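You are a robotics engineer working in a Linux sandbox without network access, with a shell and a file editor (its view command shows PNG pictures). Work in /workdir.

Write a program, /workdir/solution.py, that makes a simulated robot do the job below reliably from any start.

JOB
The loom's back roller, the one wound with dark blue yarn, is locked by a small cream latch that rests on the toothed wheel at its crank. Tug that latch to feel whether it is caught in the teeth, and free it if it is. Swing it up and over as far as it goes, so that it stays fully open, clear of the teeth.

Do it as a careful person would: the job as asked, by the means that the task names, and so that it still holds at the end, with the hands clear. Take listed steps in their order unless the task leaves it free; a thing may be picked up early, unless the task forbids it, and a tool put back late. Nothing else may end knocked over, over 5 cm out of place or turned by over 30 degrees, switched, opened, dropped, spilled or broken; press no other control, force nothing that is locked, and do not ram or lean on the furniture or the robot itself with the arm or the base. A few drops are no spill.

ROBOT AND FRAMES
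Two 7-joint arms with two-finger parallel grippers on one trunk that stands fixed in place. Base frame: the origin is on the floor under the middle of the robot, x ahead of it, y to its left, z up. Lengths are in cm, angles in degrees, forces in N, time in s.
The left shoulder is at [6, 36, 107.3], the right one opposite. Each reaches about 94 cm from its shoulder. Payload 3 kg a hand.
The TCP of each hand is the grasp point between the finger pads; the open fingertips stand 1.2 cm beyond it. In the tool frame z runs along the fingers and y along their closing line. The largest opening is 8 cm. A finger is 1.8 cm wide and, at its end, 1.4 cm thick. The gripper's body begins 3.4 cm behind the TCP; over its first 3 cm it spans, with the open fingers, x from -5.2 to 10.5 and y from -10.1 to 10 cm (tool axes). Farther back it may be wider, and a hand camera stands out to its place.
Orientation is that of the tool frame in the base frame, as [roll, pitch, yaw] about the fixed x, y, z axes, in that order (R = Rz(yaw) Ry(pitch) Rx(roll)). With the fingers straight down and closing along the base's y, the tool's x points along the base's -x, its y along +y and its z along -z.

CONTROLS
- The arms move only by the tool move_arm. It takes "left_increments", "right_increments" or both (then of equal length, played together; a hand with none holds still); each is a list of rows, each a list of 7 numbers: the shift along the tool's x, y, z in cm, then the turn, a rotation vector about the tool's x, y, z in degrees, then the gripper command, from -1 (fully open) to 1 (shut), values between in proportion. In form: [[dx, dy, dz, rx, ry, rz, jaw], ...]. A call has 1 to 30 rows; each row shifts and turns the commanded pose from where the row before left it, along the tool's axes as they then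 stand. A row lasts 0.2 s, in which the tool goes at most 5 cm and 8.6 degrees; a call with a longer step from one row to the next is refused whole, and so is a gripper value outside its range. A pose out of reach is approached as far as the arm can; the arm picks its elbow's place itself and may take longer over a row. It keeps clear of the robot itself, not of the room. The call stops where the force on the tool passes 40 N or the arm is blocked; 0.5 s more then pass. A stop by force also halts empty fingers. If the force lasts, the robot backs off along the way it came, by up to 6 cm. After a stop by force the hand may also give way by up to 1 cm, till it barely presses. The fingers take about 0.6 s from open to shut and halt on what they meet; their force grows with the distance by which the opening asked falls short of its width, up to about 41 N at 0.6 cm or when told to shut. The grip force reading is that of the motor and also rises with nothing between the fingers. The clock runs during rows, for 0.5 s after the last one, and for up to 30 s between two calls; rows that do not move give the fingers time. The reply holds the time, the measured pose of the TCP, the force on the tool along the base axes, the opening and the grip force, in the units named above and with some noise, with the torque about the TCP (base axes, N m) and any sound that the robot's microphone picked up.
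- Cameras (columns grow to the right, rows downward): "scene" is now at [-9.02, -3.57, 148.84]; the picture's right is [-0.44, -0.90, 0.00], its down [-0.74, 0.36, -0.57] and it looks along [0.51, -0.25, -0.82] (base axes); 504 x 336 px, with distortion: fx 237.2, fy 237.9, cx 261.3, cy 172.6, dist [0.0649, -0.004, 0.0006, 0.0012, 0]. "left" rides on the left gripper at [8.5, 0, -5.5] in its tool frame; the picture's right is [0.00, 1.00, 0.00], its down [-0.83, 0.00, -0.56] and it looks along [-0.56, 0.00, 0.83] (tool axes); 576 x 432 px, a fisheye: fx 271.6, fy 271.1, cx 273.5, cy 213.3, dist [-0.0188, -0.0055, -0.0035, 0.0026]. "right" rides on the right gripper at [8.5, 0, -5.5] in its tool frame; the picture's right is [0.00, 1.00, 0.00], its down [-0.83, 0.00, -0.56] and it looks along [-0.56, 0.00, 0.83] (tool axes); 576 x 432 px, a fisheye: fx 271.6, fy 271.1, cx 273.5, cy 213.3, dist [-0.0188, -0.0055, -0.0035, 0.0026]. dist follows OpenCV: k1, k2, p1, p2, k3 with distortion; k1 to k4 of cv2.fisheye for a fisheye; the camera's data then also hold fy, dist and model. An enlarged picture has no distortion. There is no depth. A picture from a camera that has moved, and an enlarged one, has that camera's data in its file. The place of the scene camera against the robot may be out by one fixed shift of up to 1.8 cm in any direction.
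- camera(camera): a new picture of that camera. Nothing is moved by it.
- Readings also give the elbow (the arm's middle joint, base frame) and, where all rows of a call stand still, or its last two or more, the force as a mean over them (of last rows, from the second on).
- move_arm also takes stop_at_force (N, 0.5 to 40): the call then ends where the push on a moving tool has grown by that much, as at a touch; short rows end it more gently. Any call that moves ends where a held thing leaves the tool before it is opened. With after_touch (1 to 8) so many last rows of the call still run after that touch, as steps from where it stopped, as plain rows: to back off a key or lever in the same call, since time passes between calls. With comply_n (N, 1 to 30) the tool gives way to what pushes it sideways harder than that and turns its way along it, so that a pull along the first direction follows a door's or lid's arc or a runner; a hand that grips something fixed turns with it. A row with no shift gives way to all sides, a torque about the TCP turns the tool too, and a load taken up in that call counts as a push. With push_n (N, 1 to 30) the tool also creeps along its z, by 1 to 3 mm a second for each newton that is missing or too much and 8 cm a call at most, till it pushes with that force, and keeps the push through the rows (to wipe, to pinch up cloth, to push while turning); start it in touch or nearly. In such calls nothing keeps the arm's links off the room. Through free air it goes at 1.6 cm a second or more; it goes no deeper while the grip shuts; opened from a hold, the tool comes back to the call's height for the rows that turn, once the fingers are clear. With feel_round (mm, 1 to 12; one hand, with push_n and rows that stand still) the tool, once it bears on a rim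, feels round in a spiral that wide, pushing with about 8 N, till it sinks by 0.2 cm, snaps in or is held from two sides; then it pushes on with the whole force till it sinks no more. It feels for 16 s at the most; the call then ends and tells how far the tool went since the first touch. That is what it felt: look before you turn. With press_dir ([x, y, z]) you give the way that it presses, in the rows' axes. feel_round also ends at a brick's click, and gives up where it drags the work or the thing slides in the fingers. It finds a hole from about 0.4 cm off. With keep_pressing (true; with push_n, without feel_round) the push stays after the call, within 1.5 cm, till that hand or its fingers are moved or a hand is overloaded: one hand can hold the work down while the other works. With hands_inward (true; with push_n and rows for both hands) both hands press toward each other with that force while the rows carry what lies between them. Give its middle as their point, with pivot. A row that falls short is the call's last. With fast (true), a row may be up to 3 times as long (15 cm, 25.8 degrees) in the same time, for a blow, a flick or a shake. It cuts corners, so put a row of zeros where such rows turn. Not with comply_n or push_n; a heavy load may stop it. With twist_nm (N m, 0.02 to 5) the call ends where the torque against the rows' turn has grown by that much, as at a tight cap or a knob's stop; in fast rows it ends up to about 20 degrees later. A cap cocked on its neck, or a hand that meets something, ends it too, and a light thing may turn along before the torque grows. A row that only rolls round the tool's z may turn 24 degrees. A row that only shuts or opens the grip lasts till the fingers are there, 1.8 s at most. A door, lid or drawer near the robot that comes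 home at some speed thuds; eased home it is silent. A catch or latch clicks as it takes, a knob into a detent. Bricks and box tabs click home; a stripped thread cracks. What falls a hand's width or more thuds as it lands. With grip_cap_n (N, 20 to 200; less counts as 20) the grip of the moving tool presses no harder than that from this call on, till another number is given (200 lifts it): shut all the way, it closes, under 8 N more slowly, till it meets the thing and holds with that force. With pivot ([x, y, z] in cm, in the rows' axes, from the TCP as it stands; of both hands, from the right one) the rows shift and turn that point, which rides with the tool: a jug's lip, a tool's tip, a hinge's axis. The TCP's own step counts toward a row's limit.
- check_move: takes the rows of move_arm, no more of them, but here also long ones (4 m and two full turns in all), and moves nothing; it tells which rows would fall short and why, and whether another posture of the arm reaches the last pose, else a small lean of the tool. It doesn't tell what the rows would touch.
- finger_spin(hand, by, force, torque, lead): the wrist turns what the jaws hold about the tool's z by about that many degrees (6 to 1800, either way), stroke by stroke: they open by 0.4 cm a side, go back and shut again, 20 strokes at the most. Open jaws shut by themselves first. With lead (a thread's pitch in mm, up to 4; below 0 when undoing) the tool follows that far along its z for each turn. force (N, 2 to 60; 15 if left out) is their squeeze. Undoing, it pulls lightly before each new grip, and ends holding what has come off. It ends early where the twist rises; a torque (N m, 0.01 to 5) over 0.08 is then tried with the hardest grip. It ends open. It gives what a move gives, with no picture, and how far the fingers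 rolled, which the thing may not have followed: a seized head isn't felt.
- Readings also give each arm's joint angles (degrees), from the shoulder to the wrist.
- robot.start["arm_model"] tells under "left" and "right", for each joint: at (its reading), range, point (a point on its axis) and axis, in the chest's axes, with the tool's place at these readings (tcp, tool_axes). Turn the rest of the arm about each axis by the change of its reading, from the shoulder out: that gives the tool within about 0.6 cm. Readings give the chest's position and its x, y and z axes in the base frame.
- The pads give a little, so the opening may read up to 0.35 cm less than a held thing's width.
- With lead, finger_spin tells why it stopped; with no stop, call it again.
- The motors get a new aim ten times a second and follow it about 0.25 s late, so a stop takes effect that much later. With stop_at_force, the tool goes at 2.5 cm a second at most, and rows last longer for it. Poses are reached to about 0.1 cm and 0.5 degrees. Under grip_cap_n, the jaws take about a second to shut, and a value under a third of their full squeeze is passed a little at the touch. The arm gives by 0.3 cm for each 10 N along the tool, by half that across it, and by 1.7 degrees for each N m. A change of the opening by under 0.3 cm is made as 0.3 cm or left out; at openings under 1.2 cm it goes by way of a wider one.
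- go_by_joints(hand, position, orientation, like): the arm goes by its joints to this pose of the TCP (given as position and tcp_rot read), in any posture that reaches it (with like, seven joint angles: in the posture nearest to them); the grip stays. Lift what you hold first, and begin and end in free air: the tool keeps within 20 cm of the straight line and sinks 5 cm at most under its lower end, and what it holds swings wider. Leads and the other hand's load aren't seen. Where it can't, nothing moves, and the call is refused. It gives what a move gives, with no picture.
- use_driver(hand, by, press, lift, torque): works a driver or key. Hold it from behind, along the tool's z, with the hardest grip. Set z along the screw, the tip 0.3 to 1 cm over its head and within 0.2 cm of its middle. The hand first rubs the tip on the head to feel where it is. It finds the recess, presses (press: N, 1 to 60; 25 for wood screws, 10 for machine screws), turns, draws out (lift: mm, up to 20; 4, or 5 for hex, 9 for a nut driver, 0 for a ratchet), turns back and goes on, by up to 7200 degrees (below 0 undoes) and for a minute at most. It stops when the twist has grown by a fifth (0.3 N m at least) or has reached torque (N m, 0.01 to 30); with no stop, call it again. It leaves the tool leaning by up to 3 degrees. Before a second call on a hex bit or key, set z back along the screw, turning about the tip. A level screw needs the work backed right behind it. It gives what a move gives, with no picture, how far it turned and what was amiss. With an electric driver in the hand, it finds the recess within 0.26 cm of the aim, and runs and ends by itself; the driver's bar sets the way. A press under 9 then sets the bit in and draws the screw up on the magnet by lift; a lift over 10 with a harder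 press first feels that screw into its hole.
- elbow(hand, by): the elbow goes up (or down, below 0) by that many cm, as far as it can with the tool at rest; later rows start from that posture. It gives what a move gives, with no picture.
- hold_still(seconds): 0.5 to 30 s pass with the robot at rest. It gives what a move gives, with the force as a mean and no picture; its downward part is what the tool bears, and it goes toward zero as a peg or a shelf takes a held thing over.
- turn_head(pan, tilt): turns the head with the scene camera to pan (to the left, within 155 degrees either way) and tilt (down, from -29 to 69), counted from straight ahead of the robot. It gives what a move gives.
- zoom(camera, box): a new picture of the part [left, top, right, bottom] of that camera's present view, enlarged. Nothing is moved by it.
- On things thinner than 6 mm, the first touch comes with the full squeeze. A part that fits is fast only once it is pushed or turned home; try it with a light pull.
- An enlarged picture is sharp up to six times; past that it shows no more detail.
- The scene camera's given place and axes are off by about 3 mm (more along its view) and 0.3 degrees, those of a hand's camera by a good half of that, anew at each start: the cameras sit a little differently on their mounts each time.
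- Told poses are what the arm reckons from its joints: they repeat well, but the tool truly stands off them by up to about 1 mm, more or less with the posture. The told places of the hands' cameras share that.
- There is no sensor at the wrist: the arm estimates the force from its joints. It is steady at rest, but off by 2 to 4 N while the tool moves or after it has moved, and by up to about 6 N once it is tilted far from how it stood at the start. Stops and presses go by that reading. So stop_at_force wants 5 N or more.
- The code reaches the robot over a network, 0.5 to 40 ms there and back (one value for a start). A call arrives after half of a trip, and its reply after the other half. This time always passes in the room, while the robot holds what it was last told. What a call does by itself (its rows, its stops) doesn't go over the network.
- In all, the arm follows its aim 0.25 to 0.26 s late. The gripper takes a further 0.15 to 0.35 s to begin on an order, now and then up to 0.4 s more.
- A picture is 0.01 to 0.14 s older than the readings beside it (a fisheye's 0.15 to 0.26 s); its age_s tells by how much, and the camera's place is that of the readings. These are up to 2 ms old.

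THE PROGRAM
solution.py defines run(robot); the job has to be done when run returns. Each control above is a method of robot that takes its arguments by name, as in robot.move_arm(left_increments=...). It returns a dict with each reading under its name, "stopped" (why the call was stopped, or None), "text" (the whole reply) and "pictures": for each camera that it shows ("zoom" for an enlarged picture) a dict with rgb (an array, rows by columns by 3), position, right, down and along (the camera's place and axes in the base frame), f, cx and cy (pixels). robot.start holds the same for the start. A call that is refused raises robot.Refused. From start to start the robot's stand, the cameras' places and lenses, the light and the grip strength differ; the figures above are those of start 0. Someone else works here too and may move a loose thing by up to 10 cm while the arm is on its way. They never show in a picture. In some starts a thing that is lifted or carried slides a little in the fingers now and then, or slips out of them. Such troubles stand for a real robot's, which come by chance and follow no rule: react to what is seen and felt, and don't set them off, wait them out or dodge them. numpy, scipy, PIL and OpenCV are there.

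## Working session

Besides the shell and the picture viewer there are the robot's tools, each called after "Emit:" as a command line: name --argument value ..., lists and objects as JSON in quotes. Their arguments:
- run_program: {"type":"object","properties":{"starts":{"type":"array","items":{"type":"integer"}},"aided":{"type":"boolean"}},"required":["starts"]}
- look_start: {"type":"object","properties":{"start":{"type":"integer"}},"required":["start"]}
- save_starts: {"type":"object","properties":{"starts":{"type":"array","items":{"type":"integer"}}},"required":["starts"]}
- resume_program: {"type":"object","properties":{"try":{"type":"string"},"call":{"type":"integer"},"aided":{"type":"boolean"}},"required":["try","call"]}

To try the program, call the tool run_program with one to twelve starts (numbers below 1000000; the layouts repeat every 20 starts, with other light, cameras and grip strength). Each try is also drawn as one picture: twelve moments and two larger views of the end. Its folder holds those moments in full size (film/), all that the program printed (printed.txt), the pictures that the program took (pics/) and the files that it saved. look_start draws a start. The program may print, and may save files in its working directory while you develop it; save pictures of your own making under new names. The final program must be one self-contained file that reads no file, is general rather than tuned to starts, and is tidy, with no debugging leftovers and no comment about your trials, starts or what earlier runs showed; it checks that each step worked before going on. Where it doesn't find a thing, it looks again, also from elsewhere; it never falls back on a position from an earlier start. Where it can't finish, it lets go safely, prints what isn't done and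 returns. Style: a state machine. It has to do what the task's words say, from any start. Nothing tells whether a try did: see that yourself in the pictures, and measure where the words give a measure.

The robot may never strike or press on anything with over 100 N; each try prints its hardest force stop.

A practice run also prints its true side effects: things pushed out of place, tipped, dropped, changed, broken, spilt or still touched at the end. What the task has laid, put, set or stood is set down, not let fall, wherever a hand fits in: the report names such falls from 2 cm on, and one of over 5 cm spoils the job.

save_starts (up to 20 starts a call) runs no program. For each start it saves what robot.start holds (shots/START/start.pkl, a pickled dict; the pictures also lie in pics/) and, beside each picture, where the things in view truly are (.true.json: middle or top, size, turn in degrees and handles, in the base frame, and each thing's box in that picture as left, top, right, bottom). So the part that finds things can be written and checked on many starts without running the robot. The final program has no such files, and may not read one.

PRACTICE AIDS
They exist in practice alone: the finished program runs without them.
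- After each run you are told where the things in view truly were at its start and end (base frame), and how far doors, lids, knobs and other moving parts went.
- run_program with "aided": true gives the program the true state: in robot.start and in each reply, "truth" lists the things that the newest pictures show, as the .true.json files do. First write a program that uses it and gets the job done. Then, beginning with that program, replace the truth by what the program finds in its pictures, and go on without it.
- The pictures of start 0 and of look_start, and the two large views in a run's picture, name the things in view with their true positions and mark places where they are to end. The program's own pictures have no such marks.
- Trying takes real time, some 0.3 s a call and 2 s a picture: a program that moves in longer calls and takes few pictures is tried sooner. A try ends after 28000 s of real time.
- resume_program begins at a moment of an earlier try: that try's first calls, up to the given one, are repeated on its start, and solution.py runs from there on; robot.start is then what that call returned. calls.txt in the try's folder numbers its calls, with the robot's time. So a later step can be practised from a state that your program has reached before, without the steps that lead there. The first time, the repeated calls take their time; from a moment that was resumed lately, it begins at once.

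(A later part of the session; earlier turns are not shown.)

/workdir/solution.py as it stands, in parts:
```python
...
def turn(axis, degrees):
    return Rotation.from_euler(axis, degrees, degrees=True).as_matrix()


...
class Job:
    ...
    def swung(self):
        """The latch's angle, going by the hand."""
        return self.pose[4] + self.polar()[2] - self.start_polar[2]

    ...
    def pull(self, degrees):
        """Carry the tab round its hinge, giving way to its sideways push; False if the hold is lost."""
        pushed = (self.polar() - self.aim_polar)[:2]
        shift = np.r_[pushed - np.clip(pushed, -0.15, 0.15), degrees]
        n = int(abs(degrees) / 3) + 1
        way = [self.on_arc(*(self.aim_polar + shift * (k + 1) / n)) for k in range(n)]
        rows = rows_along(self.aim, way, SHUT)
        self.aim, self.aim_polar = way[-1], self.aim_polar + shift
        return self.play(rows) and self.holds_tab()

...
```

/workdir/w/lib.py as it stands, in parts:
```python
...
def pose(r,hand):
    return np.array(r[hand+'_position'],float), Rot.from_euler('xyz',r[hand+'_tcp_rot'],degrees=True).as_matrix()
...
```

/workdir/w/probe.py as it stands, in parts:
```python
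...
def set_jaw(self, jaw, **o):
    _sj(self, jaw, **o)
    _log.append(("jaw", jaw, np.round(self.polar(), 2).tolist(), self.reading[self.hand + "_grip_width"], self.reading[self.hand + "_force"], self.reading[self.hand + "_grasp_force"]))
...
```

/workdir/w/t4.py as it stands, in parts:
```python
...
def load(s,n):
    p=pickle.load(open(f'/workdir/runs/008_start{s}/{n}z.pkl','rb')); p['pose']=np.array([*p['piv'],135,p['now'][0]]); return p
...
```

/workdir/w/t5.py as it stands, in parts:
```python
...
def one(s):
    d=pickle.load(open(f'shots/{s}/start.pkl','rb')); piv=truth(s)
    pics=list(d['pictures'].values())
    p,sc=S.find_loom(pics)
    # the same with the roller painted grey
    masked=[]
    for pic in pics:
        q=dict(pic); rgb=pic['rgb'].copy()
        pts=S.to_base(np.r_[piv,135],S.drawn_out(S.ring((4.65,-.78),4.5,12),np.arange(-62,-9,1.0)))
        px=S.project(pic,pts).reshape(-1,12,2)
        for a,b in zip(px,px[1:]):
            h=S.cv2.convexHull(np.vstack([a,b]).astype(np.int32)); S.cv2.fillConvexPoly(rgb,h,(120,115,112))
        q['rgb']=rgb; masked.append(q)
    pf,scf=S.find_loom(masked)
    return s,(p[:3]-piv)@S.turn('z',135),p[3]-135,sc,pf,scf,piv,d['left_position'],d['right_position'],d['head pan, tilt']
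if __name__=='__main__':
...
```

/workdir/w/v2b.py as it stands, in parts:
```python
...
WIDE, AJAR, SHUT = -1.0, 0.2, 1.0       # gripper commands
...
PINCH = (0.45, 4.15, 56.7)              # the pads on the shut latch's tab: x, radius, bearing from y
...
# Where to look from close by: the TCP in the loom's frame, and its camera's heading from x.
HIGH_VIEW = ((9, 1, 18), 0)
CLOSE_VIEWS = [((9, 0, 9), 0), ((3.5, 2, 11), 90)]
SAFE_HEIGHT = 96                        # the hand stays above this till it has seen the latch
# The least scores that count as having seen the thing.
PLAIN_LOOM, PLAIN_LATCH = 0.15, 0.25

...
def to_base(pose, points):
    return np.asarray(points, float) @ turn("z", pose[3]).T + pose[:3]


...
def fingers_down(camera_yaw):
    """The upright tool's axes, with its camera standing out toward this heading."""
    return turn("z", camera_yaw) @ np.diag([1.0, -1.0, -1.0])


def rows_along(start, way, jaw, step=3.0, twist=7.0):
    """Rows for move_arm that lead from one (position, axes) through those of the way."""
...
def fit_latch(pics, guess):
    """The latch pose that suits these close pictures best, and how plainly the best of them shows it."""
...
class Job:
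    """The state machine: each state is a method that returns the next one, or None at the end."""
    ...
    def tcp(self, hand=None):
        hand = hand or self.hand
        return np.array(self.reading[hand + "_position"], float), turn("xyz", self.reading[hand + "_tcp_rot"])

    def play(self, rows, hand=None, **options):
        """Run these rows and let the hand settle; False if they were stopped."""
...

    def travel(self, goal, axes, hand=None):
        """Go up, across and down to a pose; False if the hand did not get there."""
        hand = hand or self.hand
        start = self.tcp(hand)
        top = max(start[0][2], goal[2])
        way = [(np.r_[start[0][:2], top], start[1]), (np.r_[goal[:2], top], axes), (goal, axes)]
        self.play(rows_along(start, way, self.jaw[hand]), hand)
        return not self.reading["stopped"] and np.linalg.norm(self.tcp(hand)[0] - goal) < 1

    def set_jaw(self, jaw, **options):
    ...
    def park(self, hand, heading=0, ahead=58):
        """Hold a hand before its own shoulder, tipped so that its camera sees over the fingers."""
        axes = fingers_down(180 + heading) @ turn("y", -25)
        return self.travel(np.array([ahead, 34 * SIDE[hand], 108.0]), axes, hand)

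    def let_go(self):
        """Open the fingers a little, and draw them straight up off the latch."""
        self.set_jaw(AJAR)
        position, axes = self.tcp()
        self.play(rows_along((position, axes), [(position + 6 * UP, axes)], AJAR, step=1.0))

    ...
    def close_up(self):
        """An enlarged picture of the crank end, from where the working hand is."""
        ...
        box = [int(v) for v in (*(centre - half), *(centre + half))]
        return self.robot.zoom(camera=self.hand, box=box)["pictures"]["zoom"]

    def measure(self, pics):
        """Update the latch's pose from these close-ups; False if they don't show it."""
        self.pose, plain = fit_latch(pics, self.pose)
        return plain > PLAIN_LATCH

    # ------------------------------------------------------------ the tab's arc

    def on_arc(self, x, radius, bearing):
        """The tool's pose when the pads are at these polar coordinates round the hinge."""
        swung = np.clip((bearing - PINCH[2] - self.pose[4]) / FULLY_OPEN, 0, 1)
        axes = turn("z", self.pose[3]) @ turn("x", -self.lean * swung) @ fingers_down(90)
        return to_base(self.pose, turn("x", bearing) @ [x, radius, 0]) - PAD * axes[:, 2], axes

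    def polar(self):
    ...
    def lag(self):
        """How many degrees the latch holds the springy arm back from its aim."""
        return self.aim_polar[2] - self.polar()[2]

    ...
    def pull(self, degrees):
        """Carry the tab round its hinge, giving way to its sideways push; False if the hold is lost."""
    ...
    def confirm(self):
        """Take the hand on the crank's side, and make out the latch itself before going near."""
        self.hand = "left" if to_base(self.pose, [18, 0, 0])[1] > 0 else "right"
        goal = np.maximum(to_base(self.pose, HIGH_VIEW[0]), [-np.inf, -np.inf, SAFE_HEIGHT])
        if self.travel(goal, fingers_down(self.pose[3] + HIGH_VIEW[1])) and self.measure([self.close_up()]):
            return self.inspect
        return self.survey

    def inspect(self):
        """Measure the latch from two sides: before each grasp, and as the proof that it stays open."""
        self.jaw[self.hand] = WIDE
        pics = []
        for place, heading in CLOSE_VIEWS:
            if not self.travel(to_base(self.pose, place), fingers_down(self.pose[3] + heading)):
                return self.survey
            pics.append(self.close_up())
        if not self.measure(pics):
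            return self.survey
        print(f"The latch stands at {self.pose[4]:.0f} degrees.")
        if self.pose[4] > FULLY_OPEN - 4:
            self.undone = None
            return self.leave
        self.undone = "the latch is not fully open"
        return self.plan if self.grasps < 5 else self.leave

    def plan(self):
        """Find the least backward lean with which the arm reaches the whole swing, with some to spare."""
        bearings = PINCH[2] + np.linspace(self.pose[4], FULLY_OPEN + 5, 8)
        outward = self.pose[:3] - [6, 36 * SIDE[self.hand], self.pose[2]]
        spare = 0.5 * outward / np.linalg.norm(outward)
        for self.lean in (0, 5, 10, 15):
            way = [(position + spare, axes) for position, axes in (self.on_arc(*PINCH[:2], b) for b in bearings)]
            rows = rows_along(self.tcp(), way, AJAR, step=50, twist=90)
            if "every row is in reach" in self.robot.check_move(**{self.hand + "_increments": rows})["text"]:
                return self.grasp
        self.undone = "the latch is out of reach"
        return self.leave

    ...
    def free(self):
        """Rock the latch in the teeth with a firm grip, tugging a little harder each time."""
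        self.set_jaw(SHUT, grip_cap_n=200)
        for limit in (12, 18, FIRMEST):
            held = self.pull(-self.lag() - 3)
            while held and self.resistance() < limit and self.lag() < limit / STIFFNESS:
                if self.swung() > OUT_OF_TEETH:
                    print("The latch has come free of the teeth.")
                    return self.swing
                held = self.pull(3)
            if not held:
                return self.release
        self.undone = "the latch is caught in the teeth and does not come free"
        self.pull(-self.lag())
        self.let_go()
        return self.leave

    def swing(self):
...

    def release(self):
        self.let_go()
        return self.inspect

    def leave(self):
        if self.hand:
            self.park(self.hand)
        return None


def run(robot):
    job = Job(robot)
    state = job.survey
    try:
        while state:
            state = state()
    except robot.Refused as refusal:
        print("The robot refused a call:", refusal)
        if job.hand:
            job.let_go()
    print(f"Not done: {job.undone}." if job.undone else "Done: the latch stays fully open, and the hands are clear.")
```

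```bash
cd /workdir && python - <<'EOF'
s=open('w/v2b.py').read()
def rep(a,b):
    global s
    assert s.count(a)==1,a
    s=s.replace(a,b)
def between(a,b,new):
    global s
    i=s.index(a); j=s.index(b,i); s=s[:i]+new+s[j:]
rep("PLAIN_LOOM, PLAIN_LATCH = 0.15, 0.25","PLAIN_LOOM, PLAIN_LATCH = 0.25, 0.25")
rep("HIGH_VIEW = ((9, 1, 18), 0)\n","HIGH_VIEWS = [((9, 1, 18), 0)]\n")
rep('''    def travel(self, goal, axes, hand=None):''','''    def reaches(self, way):
        """Whether the working arm can go through these poses; nothing is moved."""
        rows = rows_along(self.tcp(), way, self.jaw[self.hand], step=50, twist=90)
        return "every row is in reach" in self.robot.check_move(**{self.hand + "_increments": rows})["text"]

    def travel(self, goal, axes, hand=None):''')
rep('''        self.play(rows_along(start, way, self.jaw[hand]), hand)
        return not self.reading["stopped"] and np.linalg.norm(self.tcp(hand)[0] - goal) < 1
''','''        moved = self.play(rows_along(start, way, self.jaw[hand]), hand)
        return moved and np.linalg.norm(self.tcp(hand)[0] - goal) < 1
''')
between('    def measure(self, pics):',"    # ------------------------------------------------------------ the tab's arc",'''    def look_from(self, views, lowest=0):
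        """Update the latch's pose from these views; False if they can't be had or don't show it."""
        self.jaw[self.hand] = WIDE
        pics = []
        for place, heading in views:
            goal, axes = to_base(self.pose, place), fingers_down(self.pose[3] + heading)
            goal[2] = max(goal[2], lowest)
            if not (self.reaches([(goal, axes)]) and self.travel(goal, axes)):
                return False
            pics.append(self.close_up())
        self.pose, plain = fit_latch(pics, self.pose)
        return plain > PLAIN_LATCH

''')
between('        goal = np.maximum(to_base(self.pose, HIGH_VIEW[0])','        print(f"The latch stands at','''        return self.inspect if self.look_from(HIGH_VIEWS, SAFE_HEIGHT) else self.survey

    def inspect(self):
        """Measure the latch from two sides: before each grasp, and as the proof that it stays open."""
        if not self.look_from(CLOSE_VIEWS):
            return self.survey
''')
between('        for self.lean in (0, 5, 10, 15):','        self.undone = "the latch is out of reach"','''        for self.lean in (0, 5, 10, 15):
            way = [self.on_arc(*PINCH[:2], bearing) for bearing in bearings]
            if self.reaches([(position + spare, axes) for position, axes in way]):
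                return self.grasp
''')
rep('''        self.pull(-self.lag())
        self.let_go()
        return self.leave
''','''        self.pull(-self.lag())
        return self.give_up
''')
i=s.index('    def release(self):')
s=s[:i]+'''    def release(self):
        self.let_go()
        self.undone = "the latch was not seen to stay open"
        return self.inspect

    def give_up(self):
        if self.hand:
            self.let_go()
        return self.leave

    def leave(self):
        if self.hand and not self.park(self.hand):
            self.undone = self.undone or "the hand did not get clear of the loom"
        return None


def run(robot):
    job = Job(robot)
    state = job.survey
    while state:
        try:
            state = state()
        except robot.Refused as refusal:
            print("The robot refused a call:", refusal)
            state = None if state in (job.give_up, job.leave) else job.give_up
    print(f"Not done: {job.undone}." if job.undone else "Done: the latch stays fully open, with the hands clear.")
'''
open('w/v3.py','w').write(s)
EOF
cp w/v3.py solution.py
cat > w/t10.py <<'EOF'
import sys,pickle,os,importlib.util
os.environ['OMP_NUM_THREADS']='1'; os.environ['OPENBLAS_NUM_THREADS']='1'
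import numpy as np
from multiprocessing import Pool
spec=importlib.util.spec_from_file_location('S',sys.argv[1]); S=importlib.util.module_from_spec(spec); spec.loader.exec_module(S)
P=np.array([[71.80,-5.135,78.3],[64.73,1.94,78.3],[68.26,-1.60,78.3],[75.34,-1.60,78.3]])
PIV={56:3,1091:3,1063:0,1089:0,70:1,62:2}
def one(a):
    s,k,r=a; piv=P[PIV[s]]
    z=pickle.load(open(f'runs/017_start{s}/look.pkl','rb'))[0]['z'][1]
    rng=np.random.default_rng(s+k*7+int(r*100)); d=rng.normal(size=3); d*=r/np.linalg.norm(d)
    p,pl=S.fit_latch([z],np.r_[piv+d,135+rng.normal()*2,0])
    return r,np.linalg.norm(p[:3]-piv),abs(p[4]),pl
if __name__=='__main__':
    R=np.array(Pool(2).map(one,[(s,k,r) for r in (2,3,4,5) for k in range(6) for s in PIV]))
    for r in (2,3,4,5):
        a=R[R[:,0]==r]; good=(a[:,1]<1.3)&(a[:,2]<8)
        print(r,'good',good.sum(),'of',len(a),'plain good min',a[good,3].min().round(2),'bad (err,ang,plain)',a[~good,1:].round(2).tolist())
EOF
python w/t10.py w/v3.py; python w/t5.py w/v3.py
```

```text
2 good 36 of 36 plain good min 0.28 bad (err,ang,plain) []
3 good 36 of 36 plain good min 0.35 bad (err,ang,plain) []
4 good 36 of 36 plain good min 0.34 bad (err,ang,plain) []
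5 good 33 of 36 plain good min 0.35 bad (err,ang,plain) [[6.72, 46.38, 0.12], [9.6, 93.05, 0.08], [4.24, 47.19, 0.15]]
100 bad 0
err mean [-0.61 -0.09  0.57] max [2.95 2.24 2.2 ] yaw 2.1
true [0.36 0.5  0.62 0.68 0.91] false [0.12 0.23 0.27 0.3  0.38]
low 1091 0.36
low 1089 0.46
low 56 0.47
low 0 0.48
false 10 [ 80.  52.  53. 237.   0.] 0.38
false 5 [ 83.  49.  54. 235.   0.] 0.34
false 1055 [ 76.  51.  53. 218.   0.] 0.33
false 18 [ 84.  48.  52. 232.   0.] 0.32
```

```bash
cd /workdir && sed -i 's/PLAIN_LOOM, PLAIN_LATCH = 0.25, 0.25/PLAIN_LOOM, PLAIN_LATCH = 0.25, 0.22/' w/v3.py && cat w/v3.py w/probe.py > solution.py && cat > w/stat.py <<'EOF'
import sys,glob,ast,numpy as np
from scipy.spatial.transform import Rotation as Ro
P=np.array([[71.80,-5.135,78.3],[64.73,1.94,78.3],[68.26,-1.60,78.3],[75.34,-1.60,78.3]])
Rz=Ro.from_euler('z',135,degrees=True).as_matrix()
np.set_printoptions(precision=2,suppress=True,linewidth=170)
for d in sorted(glob.glob(f'runs/{sys.argv[1]}_start*')):
    L=[]
    for l in open(d+'/log.txt'):
        try: L.append(ast.literal_eval(l))
        except Exception: pass
    L=[l for l in L if isinstance(l,tuple)]
    f=[l for l in L if l[0]=='fit2']
    if not f: print(d,'no fit',[l for l in L if l[0] in('loom','fit1')]); continue
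    k=np.linalg.norm(P-f[0][1][:3],axis=1).argmin()
    e=lambda l:np.r_[(np.array(l[1][:3])-P[k])@Rz]
    pulls=[l for l in L if l[0]=='pull']
    v=np.array([[float(x) for x in l[2].split()[1::2]] for l in pulls])
    F=max(np.linalg.norm(l[l.index('F')+1]) for l in L if l[0]=='call')
    print(d[9:],k,'loom',[(round(float(np.linalg.norm(e(l))),1),l[2]) for l in L if l[0]=='loom'],'hi',[l[2] for l in L if l[0]=='fit1'],'err',e(f[0]),[(round(l[1][4],1),l[2]) for l in f],'tug lag/res',v[0,1:],'end',v[:,0].max(),'maxlag',v[:,1].max(),'maxF %.0f'%F,'lean',pulls[0][-1],'stops',[l[1] for l in L if l[0]=='call' and l[-1]])
EOF
```

```text
(no output)
```

Emit:
run_program --starts '[56,1091,1063,1089,76,80,81,82,84,86,91,93]'

```text
start 56: the program ran to its end; ended at 71 s after 48 calls; force stops 0; side effects: none; picture: runs/018_start56/film.png
truly, at the start (base frame, cm): warp beam pawl middle [73.9, -2.6, 80.2], turned to -0.0 degrees (shut 0.0, open 100.0); cone of yarn middle [76.0, 44.9, 80.5], turned -65.0 degrees; cone of yarn middle [65.4, 54.1, 80.5], turned -65.0 degrees
truly, at the end (base frame, cm): warp beam pawl middle [76.6, 0.1, 79.7], turned to 100.0 degrees (shut 0.0, open 100.0); cone of yarn middle [76.0, 44.9, 80.5], turned -65.0 degrees; cone of yarn middle [65.4, 54.1, 80.5], turned -65.0 degrees; reel of cord middle [58.3, 65.4, 77.0], turned 135.0 degrees
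truly, parts that move: warp beam pawl turns from 0 (shut) to 100 (open) degrees: -0 at the start, -0 to 100 on the way, 100 at the end; warp beam crank turns from 0 (shut) to 360 (open) degrees: -0 at the start, -0 to -0 on the way, -0 at the end
The latch stands at 1 degrees.
Tug: the latch gave 7 of 9 degrees at 4 N, so it is not caught.
The latch stands at 100 degrees.
Done: the latch stays fully open, with the hands clear.

start 1091: the program ran to its end; ended at 73 s after 49 calls; force stops 0; side effects: none; picture: runs/018_start1091/film.png
truly, at the start (base frame, cm): warp beam pawl middle [73.9, -2.6, 80.2], turned to -0.0 degrees (shut 0.0, open 100.0); cone of yarn middle [76.0, 44.9, 80.5], turned -65.0 degrees; cone of yarn middle [65.4, 54.1, 80.5], turned -65.0 degrees
truly, at the end (base frame, cm): warp beam pawl middle [76.6, 0.1, 79.7], turned to 100.0 degrees (shut 0.0, open 100.0); cone of yarn middle [76.0, 44.9, 80.5], turned -65.0 degrees; cone of yarn middle [65.4, 54.1, 80.5], turned -65.0 degrees; reel of cord middle [58.3, 65.4, 77.0], turned 135.0 degrees
truly, parts that move: warp beam pawl turns from 0 (shut) to 100 (open) degrees: -0 at the start, -0 to 100 on the way, 100 at the end; warp beam crank turns from 0 (shut) to 360 (open) degrees: -0 at the start, -0 to -0 on the way, -0 at the end
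The latch stands at -2 degrees.
Tug: the latch gave 5 of 9 degrees at 4 N, so it is not caught.
The latch stands at 100 degrees.
Done: the latch stays fully open, with the hands clear.

start 1063: the program ran to its end; ended at 73 s after 49 calls; force stops 0; side effects: none; picture: runs/018_start1063/film.png
truly, at the start (base frame, cm): warp beam pawl middle [70.4, -6.2, 80.2], turned to -0.0 degrees (shut 0.0, open 100.0); cone of yarn middle [72.5, 41.4, 80.5], turned -65.0 degrees; cone of yarn middle [61.9, 50.6, 80.5], turned -65.0 degrees
truly, at the end (base frame, cm): warp beam pawl middle [73.1, -3.4, 79.7], turned to 100.0 degrees (shut 0.0, open 100.0); cone of yarn middle [72.5, 41.4, 80.5], turned -65.0 degrees; cone of yarn middle [61.9, 50.6, 80.5], turned -65.0 degrees; reel of cord middle [54.8, 61.9, 77.0], turned 135.0 degrees
truly, parts that move: warp beam pawl turns from 0 (shut) to 100 (open) degrees: -0 at the start, -0 to 100 on the way, 100 at the end; warp beam crank turns from 0 (shut) to 360 (open) degrees: -0 at the start, -0 to -0 on the way, -0 at the end
The latch stands at 2 degrees.
Tug: the latch gave 7 of 9 degrees at 5 N, so it is not caught.
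The latch stands at 99 degrees.
Done: the latch stays fully open, with the hands clear.

start 1089: the program ran to its end; ended at 72 s after 48 calls; force stops 0; side effects: none; picture: runs/018_start1089/film.png
truly, at the start (base frame, cm): warp beam pawl middle [70.4, -6.2, 80.2], turned to -0.0 degrees (shut 0.0, open 100.0); cone of yarn middle [72.5, 41.4, 80.5], turned -65.0 degrees; cone of yarn middle [61.9, 50.6, 80.5], turned -65.0 degrees; warp beam crank middle [93.0, -32.9, 77.5], turned to -0.0 degrees (shut 0.0, open 360.0)
truly, at the end (base frame, cm): warp beam pawl middle [73.1, -3.4, 79.7], turned to 100.0 degrees (shut 0.0, open 100.0); cone of yarn middle [72.5, 41.4, 80.5], turned -65.0 degrees; cone of yarn middle [61.9, 50.6, 80.5], turned -65.0 degrees; reel of cord middle [54.8, 61.9, 77.0], turned 135.0 degrees
truly, parts that move: warp beam pawl turns from 0 (shut) to 100 (open) degrees: -0 at the start, -0 to 100 on the way, 100 at the end; warp beam crank turns from 0 (shut) to 360 (open) degrees: -0 at the start, -0 to -0 on the way, -0 at the end
The latch stands at -1 degrees.
Tug: the latch gave 5 of 9 degrees at 2 N, so it is not caught.
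The latch stands at 98 degrees.
Done: the latch stays fully open, with the hands clear.

start 76: the program ran to its end; ended at 72 s after 48 calls; force stops 0; side effects: none; picture: runs/018_start76/film.png
truly, at the start (base frame, cm): warp beam pawl middle [73.9, -2.6, 80.2], turned to -0.0 degrees (shut 0.0, open 100.0); cone of yarn middle [76.0, 44.9, 80.5], turned -65.0 degrees; cone of yarn middle [65.4, 54.1, 80.5], turned -65.0 degrees; reel of cord middle [58.3, 65.4, 77.0], turned 135.0 degrees
truly, at the end (base frame, cm): warp beam pawl middle [76.6, 0.1, 79.7], turned to 100.0 degrees (shut 0.0, open 100.0); cone of yarn middle [76.0, 44.9, 80.5], turned -65.0 degrees; cone of yarn middle [65.4, 54.1, 80.5], turned -65.0 degrees; reel of cord middle [58.3, 65.4, 77.0], turned 135.0 degrees
truly, parts that move: warp beam pawl turns from 0 (shut) to 100 (open) degrees: -0 at the start, -0 to 100 on the way, 100 at the end; warp beam crank turns from 0 (shut) to 360 (open) degrees: -0 at the start, -0 to -0 on the way, -0 at the end
The latch stands at 0 degrees.
Tug: the latch gave 9 of 9 degrees at 3 N, so it is not caught.
The latch stands at 99 degrees.
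Done: the latch stays fully open, with the hands clear.

start 80: the program ran to its end; ended at 72 s after 49 calls; force stops 0; side effects: none; picture: runs/018_start80/film.png
truly, at the start (base frame, cm): warp beam pawl middle [70.4, -6.2, 80.2], turned to -0.0 degrees (shut 0.0, open 100.0); cone of yarn middle [72.5, 41.4, 80.5], turned -65.0 degrees; cone of yarn middle [61.9, 50.6, 80.5], turned -65.0 degrees; reel of cord middle [54.8, 61.9, 77.0], turned 135.0 degrees
truly, at the end (base frame, cm): warp beam pawl middle [73.1, -3.4, 79.7], turned to 100.0 degrees (shut 0.0, open 100.0); cone of yarn middle [72.5, 41.4, 80.5], turned -65.0 degrees; cone of yarn middle [61.9, 50.6, 80.5], turned -65.0 degrees; reel of cord middle [54.8, 61.9, 77.0], turned 135.0 degrees
truly, parts that move: warp beam pawl turns from 0 (shut) to 100 (open) degrees: -0 at the start, -0 to 100 on the way, 100 at the end; warp beam crank turns from 0 (shut) to 360 (open) degrees: -0 at the start, -0 to -0 on the way, -0 at the end
The latch stands at 0 degrees.
Tug: the latch gave 7 of 9 degrees at 1 N, so it is not caught.
The latch stands at 99 degrees.
Done: the latch stays fully open, with the hands clear.

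start 81: the program ran to its end; ended at 72 s after 48 calls; force stops 0; side effects: none; picture: runs/018_start81/film.png
truly, at the start (base frame, cm): warp beam pawl middle [63.3, 0.9, 80.2], turned to -0.0 degrees (shut 0.0, open 100.0); cone of yarn middle [65.4, 48.4, 80.5], turned -65.0 degrees; cone of yarn middle [54.8, 57.6, 80.5], turned -65.0 degrees; warp beam crank middle [85.9, -25.8, 77.5], turned to -0.0 degrees (shut 0.0, open 360.0)
truly, at the end (base frame, cm): warp beam pawl middle [66.0, 3.6, 79.7], turned to 100.0 degrees (shut 0.0, open 100.0); cone of yarn middle [65.4, 48.4, 80.5], turned -65.0 degrees; cone of yarn middle [54.8, 57.6, 80.5], turned -65.0 degrees; warp beam crank middle [85.9, -25.8, 77.5], turned to -0.0 degrees (shut 0.0, open 360.0)
truly, parts that move: warp beam pawl turns from 0 (shut) to 100 (open) degrees: -0 at the start, -0 to 100 on the way, 100 at the end; warp beam crank turns from 0 (shut) to 360 (open) degrees: -0 at the start, -0 to -0 on the way, -0 at the end
The latch stands at 3 degrees.
Tug: the latch gave 8 of 9 degrees at 3 N, so it is not caught.
The latch stands at 99 degrees.
Done: the latch stays fully open, with the hands clear.

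start 82: the program ran to its end; ended at 73 s after 49 calls; force stops 0; side effects: none; picture: runs/018_start82/film.png
truly, at the start (base frame, cm): warp beam pawl middle [66.8, -2.6, 80.2], turned to -0.0 degrees (shut 0.0, open 100.0); cone of yarn middle [68.9, 44.9, 80.5], turned -65.0 degrees; cone of yarn middle [58.3, 54.1, 80.5], turned -65.0 degrees; warp beam crank middle [89.4, -29.3, 77.5], turned to -0.0 degrees (shut 0.0, open 360.0); warp bundle middle [88.6, 2.1, 74.4]
truly, at the end (base frame, cm): warp beam pawl middle [69.5, 0.1, 79.7], turned to 100.0 degrees (shut 0.0, open 100.0); cone of yarn middle [68.9, 44.9, 80.5], turned -65.0 degrees; cone of yarn middle [58.3, 54.1, 80.5], turned -65.0 degrees; warp beam crank middle [89.4, -29.3, 77.5], turned to -0.0 degrees (shut 0.0, open 360.0); reel of cord middle [51.3, 65.4, 77.0], turned 135.0 degrees
truly, parts that move: warp beam pawl turns from 0 (shut) to 100 (open) degrees: -0 at the start, -0 to 100 on the way, 100 at the end; warp beam crank turns from 0 (shut) to 360 (open) degrees: -0 at the start, -0 to -0 on the way, -0 at the end
The latch stands at 1 degrees.
Tug: the latch gave 7 of 9 degrees at 4 N, so it is not caught.
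The latch stands at 99 degrees.
Done: the latch stays fully open, with the hands clear.

start 84: the program ran to its end; ended at 70 s after 48 calls; force stops 0; side effects: none; picture: runs/018_start84/film.png
truly, at the start (base frame, cm): warp beam pawl middle [63.3, 0.9, 80.2], turned to -0.0 degrees (shut 0.0, open 100.0); warp beam crank middle [85.9, -25.8, 77.5], turned to -0.0 degrees (shut 0.0, open 360.0); cone of yarn middle [65.4, 48.4, 80.5], turned -65.0 degrees; cone of yarn middle [54.8, 57.6, 80.5], turned -65.0 degrees; warp bundle middle [85.0, 5.7, 74.4]
truly, at the end (base frame, cm): warp beam pawl middle [66.0, 3.6, 79.7], turned to 100.0 degrees (shut 0.0, open 100.0); cone of yarn middle [65.4, 48.4, 80.5], turned -65.0 degrees; cone of yarn middle [54.8, 57.6, 80.5], turned -65.0 degrees; warp beam crank middle [85.9, -25.8, 77.5], turned to -0.0 degrees (shut 0.0, open 360.0)
truly, parts that move: warp beam pawl turns from 0 (shut) to 100 (open) degrees: -0 at the start, -0 to 100 on the way, 100 at the end; warp beam crank turns from 0 (shut) to 360 (open) degrees: -0 at the start, -0 to -0 on the way, -0 at the end
The latch stands at 0 degrees.
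Tug: the latch gave 8 of 9 degrees at 2 N, so it is not caught.
The latch stands at 99 degrees.
Done: the latch stays fully open, with the hands clear.

start 86: the program ran to its end; ended at 73 s after 48 calls; force stops 0; side effects: none; picture: runs/018_start86/film.png
truly, at the start (base frame, cm): warp beam pawl middle [70.4, -6.2, 80.2], turned to -0.0 degrees (shut 0.0, open 100.0); cone of yarn middle [72.5, 41.4, 80.5], turned -65.0 degrees; cone of yarn middle [61.9, 50.6, 80.5], turned -65.0 degrees; warp beam crank middle [93.0, -32.9, 77.5], turned to -0.0 degrees (shut 0.0, open 360.0)
truly, at the end (base frame, cm): warp beam pawl middle [73.1, -3.4, 79.7], turned to 100.0 degrees (shut 0.0, open 100.0); cone of yarn middle [72.5, 41.4, 80.5], turned -65.0 degrees; cone of yarn middle [61.9, 50.6, 80.5], turned -65.0 degrees; reel of cord middle [54.8, 61.9, 77.0], turned 135.0 degrees
truly, parts that move: warp beam pawl turns from 0 (shut) to 100 (open) degrees: -0 at the start, -0 to 100 on the way, 100 at the end; warp beam crank turns from 0 (shut) to 360 (open) degrees: -0 at the start, -0 to -0 on the way, -0 at the end
The latch stands at 1 degrees.
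Tug: the latch gave 7 of 9 degrees at 2 N, so it is not caught.
The latch stands at 99 degrees.
Done: the latch stays fully open, with the hands clear.

start 91: the program ran to its end; ended at 73 s after 49 calls; force stops 0; side effects: none; picture: runs/018_start91/film.png
truly, at the start (base frame, cm): warp beam pawl middle [73.9, -2.6, 80.2], turned to -0.0 degrees (shut 0.0, open 100.0); cone of yarn middle [76.0, 44.9, 80.5], turned -65.0 degrees; cone of yarn middle [65.4, 54.1, 80.5], turned -65.0 degrees
truly, at the end (base frame, cm): warp beam pawl middle [76.6, 0.1, 79.7], turned to 100.0 degrees (shut 0.0, open 100.0); cone of yarn middle [76.0, 44.9, 80.5], turned -65.0 degrees; cone of yarn middle [65.4, 54.1, 80.5], turned -65.0 degrees; reel of cord middle [58.3, 65.4, 77.0], turned 135.0 degrees
truly, parts that move: warp beam pawl turns from 0 (shut) to 100 (open) degrees: -0 at the start, -0 to 100 on the way, 100 at the end; warp beam crank turns from 0 (shut) to 360 (open) degrees: -0 at the start, -0 to -0 on the way, -0 at the end
The latch stands at -0 degrees.
Tug: the latch gave 8 of 9 degrees at 4 N, so it is not caught.
The latch stands at 100 degrees.
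Done: the latch stays fully open, with the hands clear.

start 93: the program ran to its end; ended at 71 s after 48 calls; force stops 0; side effects: none; picture: runs/018_start93/film.png
truly, at the start (base frame, cm): warp beam pawl middle [66.8, -2.6, 80.2], turned to -0.0 degrees (shut 0.0, open 100.0); cone of yarn middle [68.9, 44.9, 80.5], turned -65.0 degrees; warp bundle middle [88.6, 2.1, 74.4]; warp bundle middle [90.2, 0.0, 74.0]; cone of yarn middle [58.3, 54.1, 80.5], turned -65.0 degrees; warp bundle middle [92.2, -1.9, 73.1]; warp beam crank middle [89.4, -29.3, 77.5], turned to -0.0 degrees (shut 0.0, open 360.0); warp bundle middle [92.1, -6.0, 71.4]
truly, at the end (base frame, cm): warp beam pawl middle [69.5, 0.1, 79.7], turned to 100.0 degrees (shut 0.0, open 100.0); cone of yarn middle [68.9, 44.9, 80.5], turned -65.0 degrees; cone of yarn middle [58.3, 54.1, 80.5], turned -65.0 degrees; warp beam crank middle [89.4, -29.3, 77.5], turned to -0.0 degrees (shut 0.0, open 360.0); reel of cord middle [51.3, 65.4, 77.0], turned 135.0 degrees
truly, parts that move: warp beam pawl turns from 0 (shut) to 100 (open) degrees: -0 at the start, -0 to 100 on the way, 100 at the end; warp beam crank turns from 0 (shut) to 360 (open) degrees: -0 at the start, -0 to -0 on the way, -0 at the end
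The latch stands at 0 degrees.
Tug: the latch gave 9 of 9 degrees at 2 N, so it is not caught.
The latch stands at 99 degrees.
Done: the latch stays fully open, with the hands clear.
```

```bash
cd /workdir && cp w/v3.py solution.py && python w/stat.py 018 2>&1 | tail -20
```

```text
start1063 0 loom [(1.8, 0.481)] hi [0.426] err [-0.1   0.33  0.23] [(2.4, 0.291), (98.5, 0.32)] tug lag/res [2.3 5.2] end 104.5 maxlag 8.3 maxF 14 lean 0 stops []
start1089 0 loom [(1.4, 0.658)] hi [0.444] err [-0.09  0.12 -0.27] [(-0.7, 0.313), (98.3, 0.328)] tug lag/res [3.6 1.9] end 101.7 maxlag 6.6 maxF 24 lean 0 stops []
start1091 3 loom [(1.7, 0.6)] hi [0.445] err [ 0.11 -0.11  0.18] [(-2.0, 0.298), (100.3, 0.299)] tug lag/res [3.5 4.5] end 102.2 maxlag 9.7 maxF 13 lean 0 stops []
start56 3 loom [(1.5, 0.554)] hi [0.456] err [-0.03  0.16  0.01] [(0.8, 0.372), (99.6, 0.375)] tug lag/res [1.5 3.6] end 101.0 maxlag 8.7 maxF 13 lean 0 stops []
start76 3 loom [(1.3, 0.772)] hi [0.477] err [0.04 0.01 0.2 ] [(0.1, 0.4), (99.0, 0.431)] tug lag/res [0.3 3.1] end 103.2 maxlag 7.1 maxF 14 lean 0 stops []
start80 0 loom [(1.4, 0.813)] hi [0.508] err [-0.12  0.18 -0.03] [(0.0, 0.443), (99.1, 0.457)] tug lag/res [2.  1.1] end 104.5 maxlag 8.3 maxF 14 lean 0 stops []
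start81 1 loom [(1.4, 0.84)] hi [0.543] err [-0.14  0.38 -0.04] [(2.7, 0.355), (99.3, 0.337)] tug lag/res [1.8 2.9] end 101.5 maxlag 7.5 maxF 16 lean 0 stops []
start82 2 loom [(0.9, 0.769)] hi [0.44] err [-0.03  0.2   0.26] [(0.8, 0.341), (99.4, 0.38)] tug lag/res [2.1 4.4] end 104.4 maxlag 8.6 maxF 17 lean 0 stops []
start84 1 loom [(0.9, 0.822)] hi [0.58] err [ 0.01  0.06 -0.27] [(0.2, 0.472), (99.3, 0.498)] tug lag/res [1.3 1.5] end 103.3 maxlag 5.7 maxF 13 lean 0 stops []
start86 0 loom [(0.9, 0.724)] hi [0.454] err [-0.01  0.17  0.11] [(0.6, 0.399), (99.4, 0.397)] tug lag/res [2.2 2.1] end 101.7 maxlag 8.4 maxF 14 lean 0 stops []
start91 3 loom [(1.2, 0.679)] hi [0.418] err [0.01 0.06 0.12] [(-0.1, 0.346), (99.7, 0.387)] tug lag/res [1.1 3.8] end 102.6 maxlag 8.9 maxF 14 lean 0 stops []
start93 2 loom [(1.7, 0.869)] hi [0.574] err [-0.05 -0.01 -0.01] [(0.3, 0.508), (99.4, 0.565)] tug lag/res [0.1 1.8] end 101.1 maxlag 6.9 maxF 15 lean 0 stops []
```

```bash
cd /workdir && grep -E "^\('(pull|jaw)" runs/018_start1089/log.txt | sed "s/'//g" | cut -c1-150; grep -E "^\('call" runs/018_start1089/log.txt | sed "s/'//g; s/, J.*F,/ F/" | cut -c1-130 | sed -n '4,9p'; echo; grep -E "^\('(pull|jaw)" runs/018_start84/log.txt | sed "s/'//g" | cut -c1-150
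```

```text
(jaw, 1.0, [0.53, 4.17, 56.2], 1.51, [-5.8, 3.5, 0.5], 25.7)
(pull, 9.0, swung 4.8 lag 3.6 res 1.9, [0.16, -0.06], 1.51, [-4.7, 0.9, -2.3], None, 0)
(pull, 12.0, swung 18.4 lag 2.1 res 1.2, [0.17, -0.05], 1.51, [-7.5, 4.3, -1.3], None, 0)
(pull, 12.0, swung 30.3 lag 2.2 res 0.6, [0.13, -0.05], 1.51, [-8.4, 5.9, -1.0], None, 0)
(pull, 12.0, swung 43.1 lag 1.4 res 2.1, [0.14, -0.06], 1.51, [-10.2, 6.4, 1.9], None, 0)
(pull, 12.0, swung 55.6 lag 0.9 res 1.0, [0.14, -0.05], 1.51, [-7.7, 4.9, -0.5], None, 0)
(pull, 12.0, swung 68.2 lag 0.3 res 1.9, [0.13, -0.01], 1.51, [-9.3, 6.9, 1.4], None, 0)
(pull, 12.0, swung 80.1 lag 0.3 res 2.2, [0.15, -0.03], 1.51, [-7.7, 5.4, 1.4], None, 0)
(pull, 9.9, swung 89.9 lag 0.4 res 2.5, [0.14, -0.01], 1.51, [-6.7, 4.8, 1.8], None, 0)
(pull, 3.0, swung 92.9 lag 0.4 res 2.2, [0.15, -0.01], 1.51, [-7.6, 4.9, 1.0], None, 0)
(pull, 3.0, swung 95.8 lag 0.6 res 2.0, [0.14, -0.01], 1.51, [-7.5, 5.3, 0.9], None, 0)
(pull, 3.0, swung 99.2 lag 0.1 res 1.6, [0.14, -0.02], 1.51, [-7.6, 6.3, 0.7], None, 0)
(pull, 3.0, swung 101.6 lag 0.8 res 4.8, [0.13, -0.04], 1.51, [-11.9, 8.1, 3.4], None, 0)
(pull, 3.0, swung 101.6 lag 3.8 res 8.7, [0.13, -0.04], 1.51, [-14.4, 9.3, 7.3], None, 0)
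(pull, 3.0, swung 101.7 lag 6.6 res 13.4, [0.12, -0.04], 1.51, [-18.8, 9.5, 11.2], None, 0)
(pull, -3.7, swung 101.7 lag 2.9 res 7.1, [0.12, -0.04], 1.51, [-13.9, 8.8, 5.6], None, 0)
(jaw, 0.2, [0.55, 4.16, 158.61], 3.19, [-3.2, 2.7, -0.9], 0.1)
(call, 12, move_arm, left, [65.32, 1.39, 86.98], [179.8, -0.3, 134.9] F [-0.9, -0.2, -1.7], None)
(call, 16, move_arm, left, [67.9, -3.94, 88.95], [-180.0, 0.0, -135.4] F [0.3, 0.6, -1.3], None)
(call, 20, move_arm, left, [69.76, -6.58, 85.05], [-179.9, 0.0, -134.9] F [0.2, -1.1, 0.1], None)
(call, 21, move_arm, left, [69.86, -6.65, 82.13], [-179.9, 0.0, -134.9] F [-0.6, -1.0, -1.1], None)
(call, 22, move_arm, left, [69.76, -6.54, 82.1], [180.0, 0.0, -134.9] F [-5.8, 3.5, 0.5], None)
(call, 23, move_arm, left, [70.01, -6.28, 82.28], [179.9, -0.3, -135.0] F [-4.7, 0.9, -2.3], None)

(jaw, 1.0, [0.47, 4.12, 55.74], 1.51, [-1.1, 0.5, 0.4], 22.8)
(pull, 9.0, swung 7.9 lag 1.3 res 1.5, [0.04, -0.01], 1.51, [-4.8, -1.0, -0.1], None, 0)
(pull, 12.0, swung 19.9 lag 1.3 res 0.7, [0.05, -0.01], 1.51, [-4.7, 0.0, 0.2], None, 0)
(pull, 12.0, swung 32.9 lag 0.3 res 2.2, [0.05, 0.03], 1.51, [-4.8, -2.1, 0.9], None, 0)
(pull, 12.0, swung 44.8 lag 0.4 res 0.1, [0.06, 0.05], 1.51, [-3.8, -0.1, 0.8], None, 0)
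(pull, 12.0, swung 57.0 lag 0.2 res 1.1, [0.03, 0.08], 1.51, [-4.4, -1.4, 0.0], None, 0)
(pull, 12.0, swung 68.5 lag 0.7 res 2.1, [0.04, 0.12], 1.51, [-4.2, -2.1, 1.6], None, 0)
(pull, 12.0, swung 80.3 lag 0.9 res 2.3, [0.03, 0.12], 1.51, [-4.4, 2.5, 5.0], None, 0)
(pull, 9.7, swung 89.5 lag 1.4 res 1.8, [0.04, 0.12], 1.51, [-1.8, 1.6, 4.5], None, 0)
(pull, 3.0, swung 92.4 lag 1.5 res 2.0, [0.05, 0.12], 1.51, [-2.6, 0.5, 3.6], None, 0)
(pull, 3.0, swung 95.3 lag 1.6 res 1.9, [0.03, 0.11], 1.51, [-0.1, 0.3, 4.3], None, 0)
(pull, 3.0, swung 99.5 lag 0.4 res 0.7, [0.06, 0.11], 1.51, [-1.9, 2.8, 2.8], None, 0)
(pull, 3.0, swung 100.4 lag 2.5 res 0.2, [0.04, 0.1], 1.51, [-0.3, 1.6, 2.3], None, 0)
(pull, 3.0, swung 103.3 lag 2.6 res 0.5, [0.02, 0.09], 1.51, [-2.3, 4.0, 2.6], None, 0)
(pull, 3.0, swung 103.2 lag 5.7 res 7.4, [0.02, 0.09], 1.51, [-8.4, 5.1, 8.6], None, 0)
(pull, -3.0, swung 103.3 lag 2.6 res 2.1, [0.02, 0.09], 1.51, [-3.9, 3.9, 3.8], None, 0)
(jaw, 0.2, [0.44, 4.22, 158.79], 3.22, [-1.4, 2.7, -0.9], 0.0)
```

```bash
cd /workdir && sed -i 's/np.clip(pushed, -0.15, 0.15)/np.clip(pushed, -0.07, 0.07)/' w/v3.py && cat > w/mkfault.py <<'EOF'
import pickle,sys,ast
F=ast.literal_eval(sys.argv[2])
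key={tuple(pickle.load(open(f'shots/{s}/start.pkl','rb'))['left_position']):f for s,f in F.items()}
code='''

# ---- faults
_FAULTS = %r
_run2, _fit2, _pull2, _plan2, _tug2, _swing2, _loom2 = run, fit_latch, Job.pull, Job.plan, Job.tug, Job.swing, find_loom
_st = {}
def fit_latch(pics, guess):
    p, pl = _fit2(pics, guess)
    if len(pics) == 2 and "off" in _st:
        p = p.copy(); p[:3] += turn("z", p[3]) @ _st.pop("off")
    if len(pics) == 2 and _st.get("blind"):
        _st["blind"] -= 1; pl = 0
    return p, pl
def find_loom(pics):
    p, pl = _loom2(pics)
    if _st.get("false"): p = np.array(_st["false"].pop(0), float)
    return p, pl
def pull(self, d):
    r = _pull2(self, d)
    if "drop" in _st and self.swung() > _st["drop"]:
        print("dropped at", round(self.swung())); _st.pop("drop"); self.set_jaw(-0.2); return False
    return r
def plan(self):
    r = _plan2(self)
    if "lean" in _st: self.lean = _st["lean"]
    return r
def tug(self):
    r = _tug2(self)
    return self.free if _st.get("caught") else r
def swing(self):
    global OUT_OF_TEETH
    r = _swing2(self)
    if _st.pop("stuck", 0):
        OUT_OF_TEETH = 150; return self.free
    return r
Job.pull, Job.plan, Job.tug, Job.swing = pull, plan, tug, swing
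def run(robot):
    k = min(_FAULTS, key=lambda k: np.linalg.norm(np.subtract(k, robot.start["left_position"])))
    _st.update(_FAULTS[k]); print("FAULT", _st)
    _run2(robot)
'''%key
open('solution.py','w').write(open(sys.argv[1]).read()+open('w/probe.py').read()+code)
EOF
python w/mkfault.py w/v3.py "{1000:{'off':[0,0,-0.7]},1001:{'off':[0,0,0.7]},1002:{'off':[0.7,0,0]},1003:{'off':[-0.7,0,0]},1004:{'off':[0,0.6,0]},1005:{'off':[0,-0.7,0]},1011:{'lean':15},1016:{'drop':72},1006:{'drop':48},1007:{'drop':25},1008:{'caught':1},1009:{'stuck':1}}"
```

```text
(no output)
```

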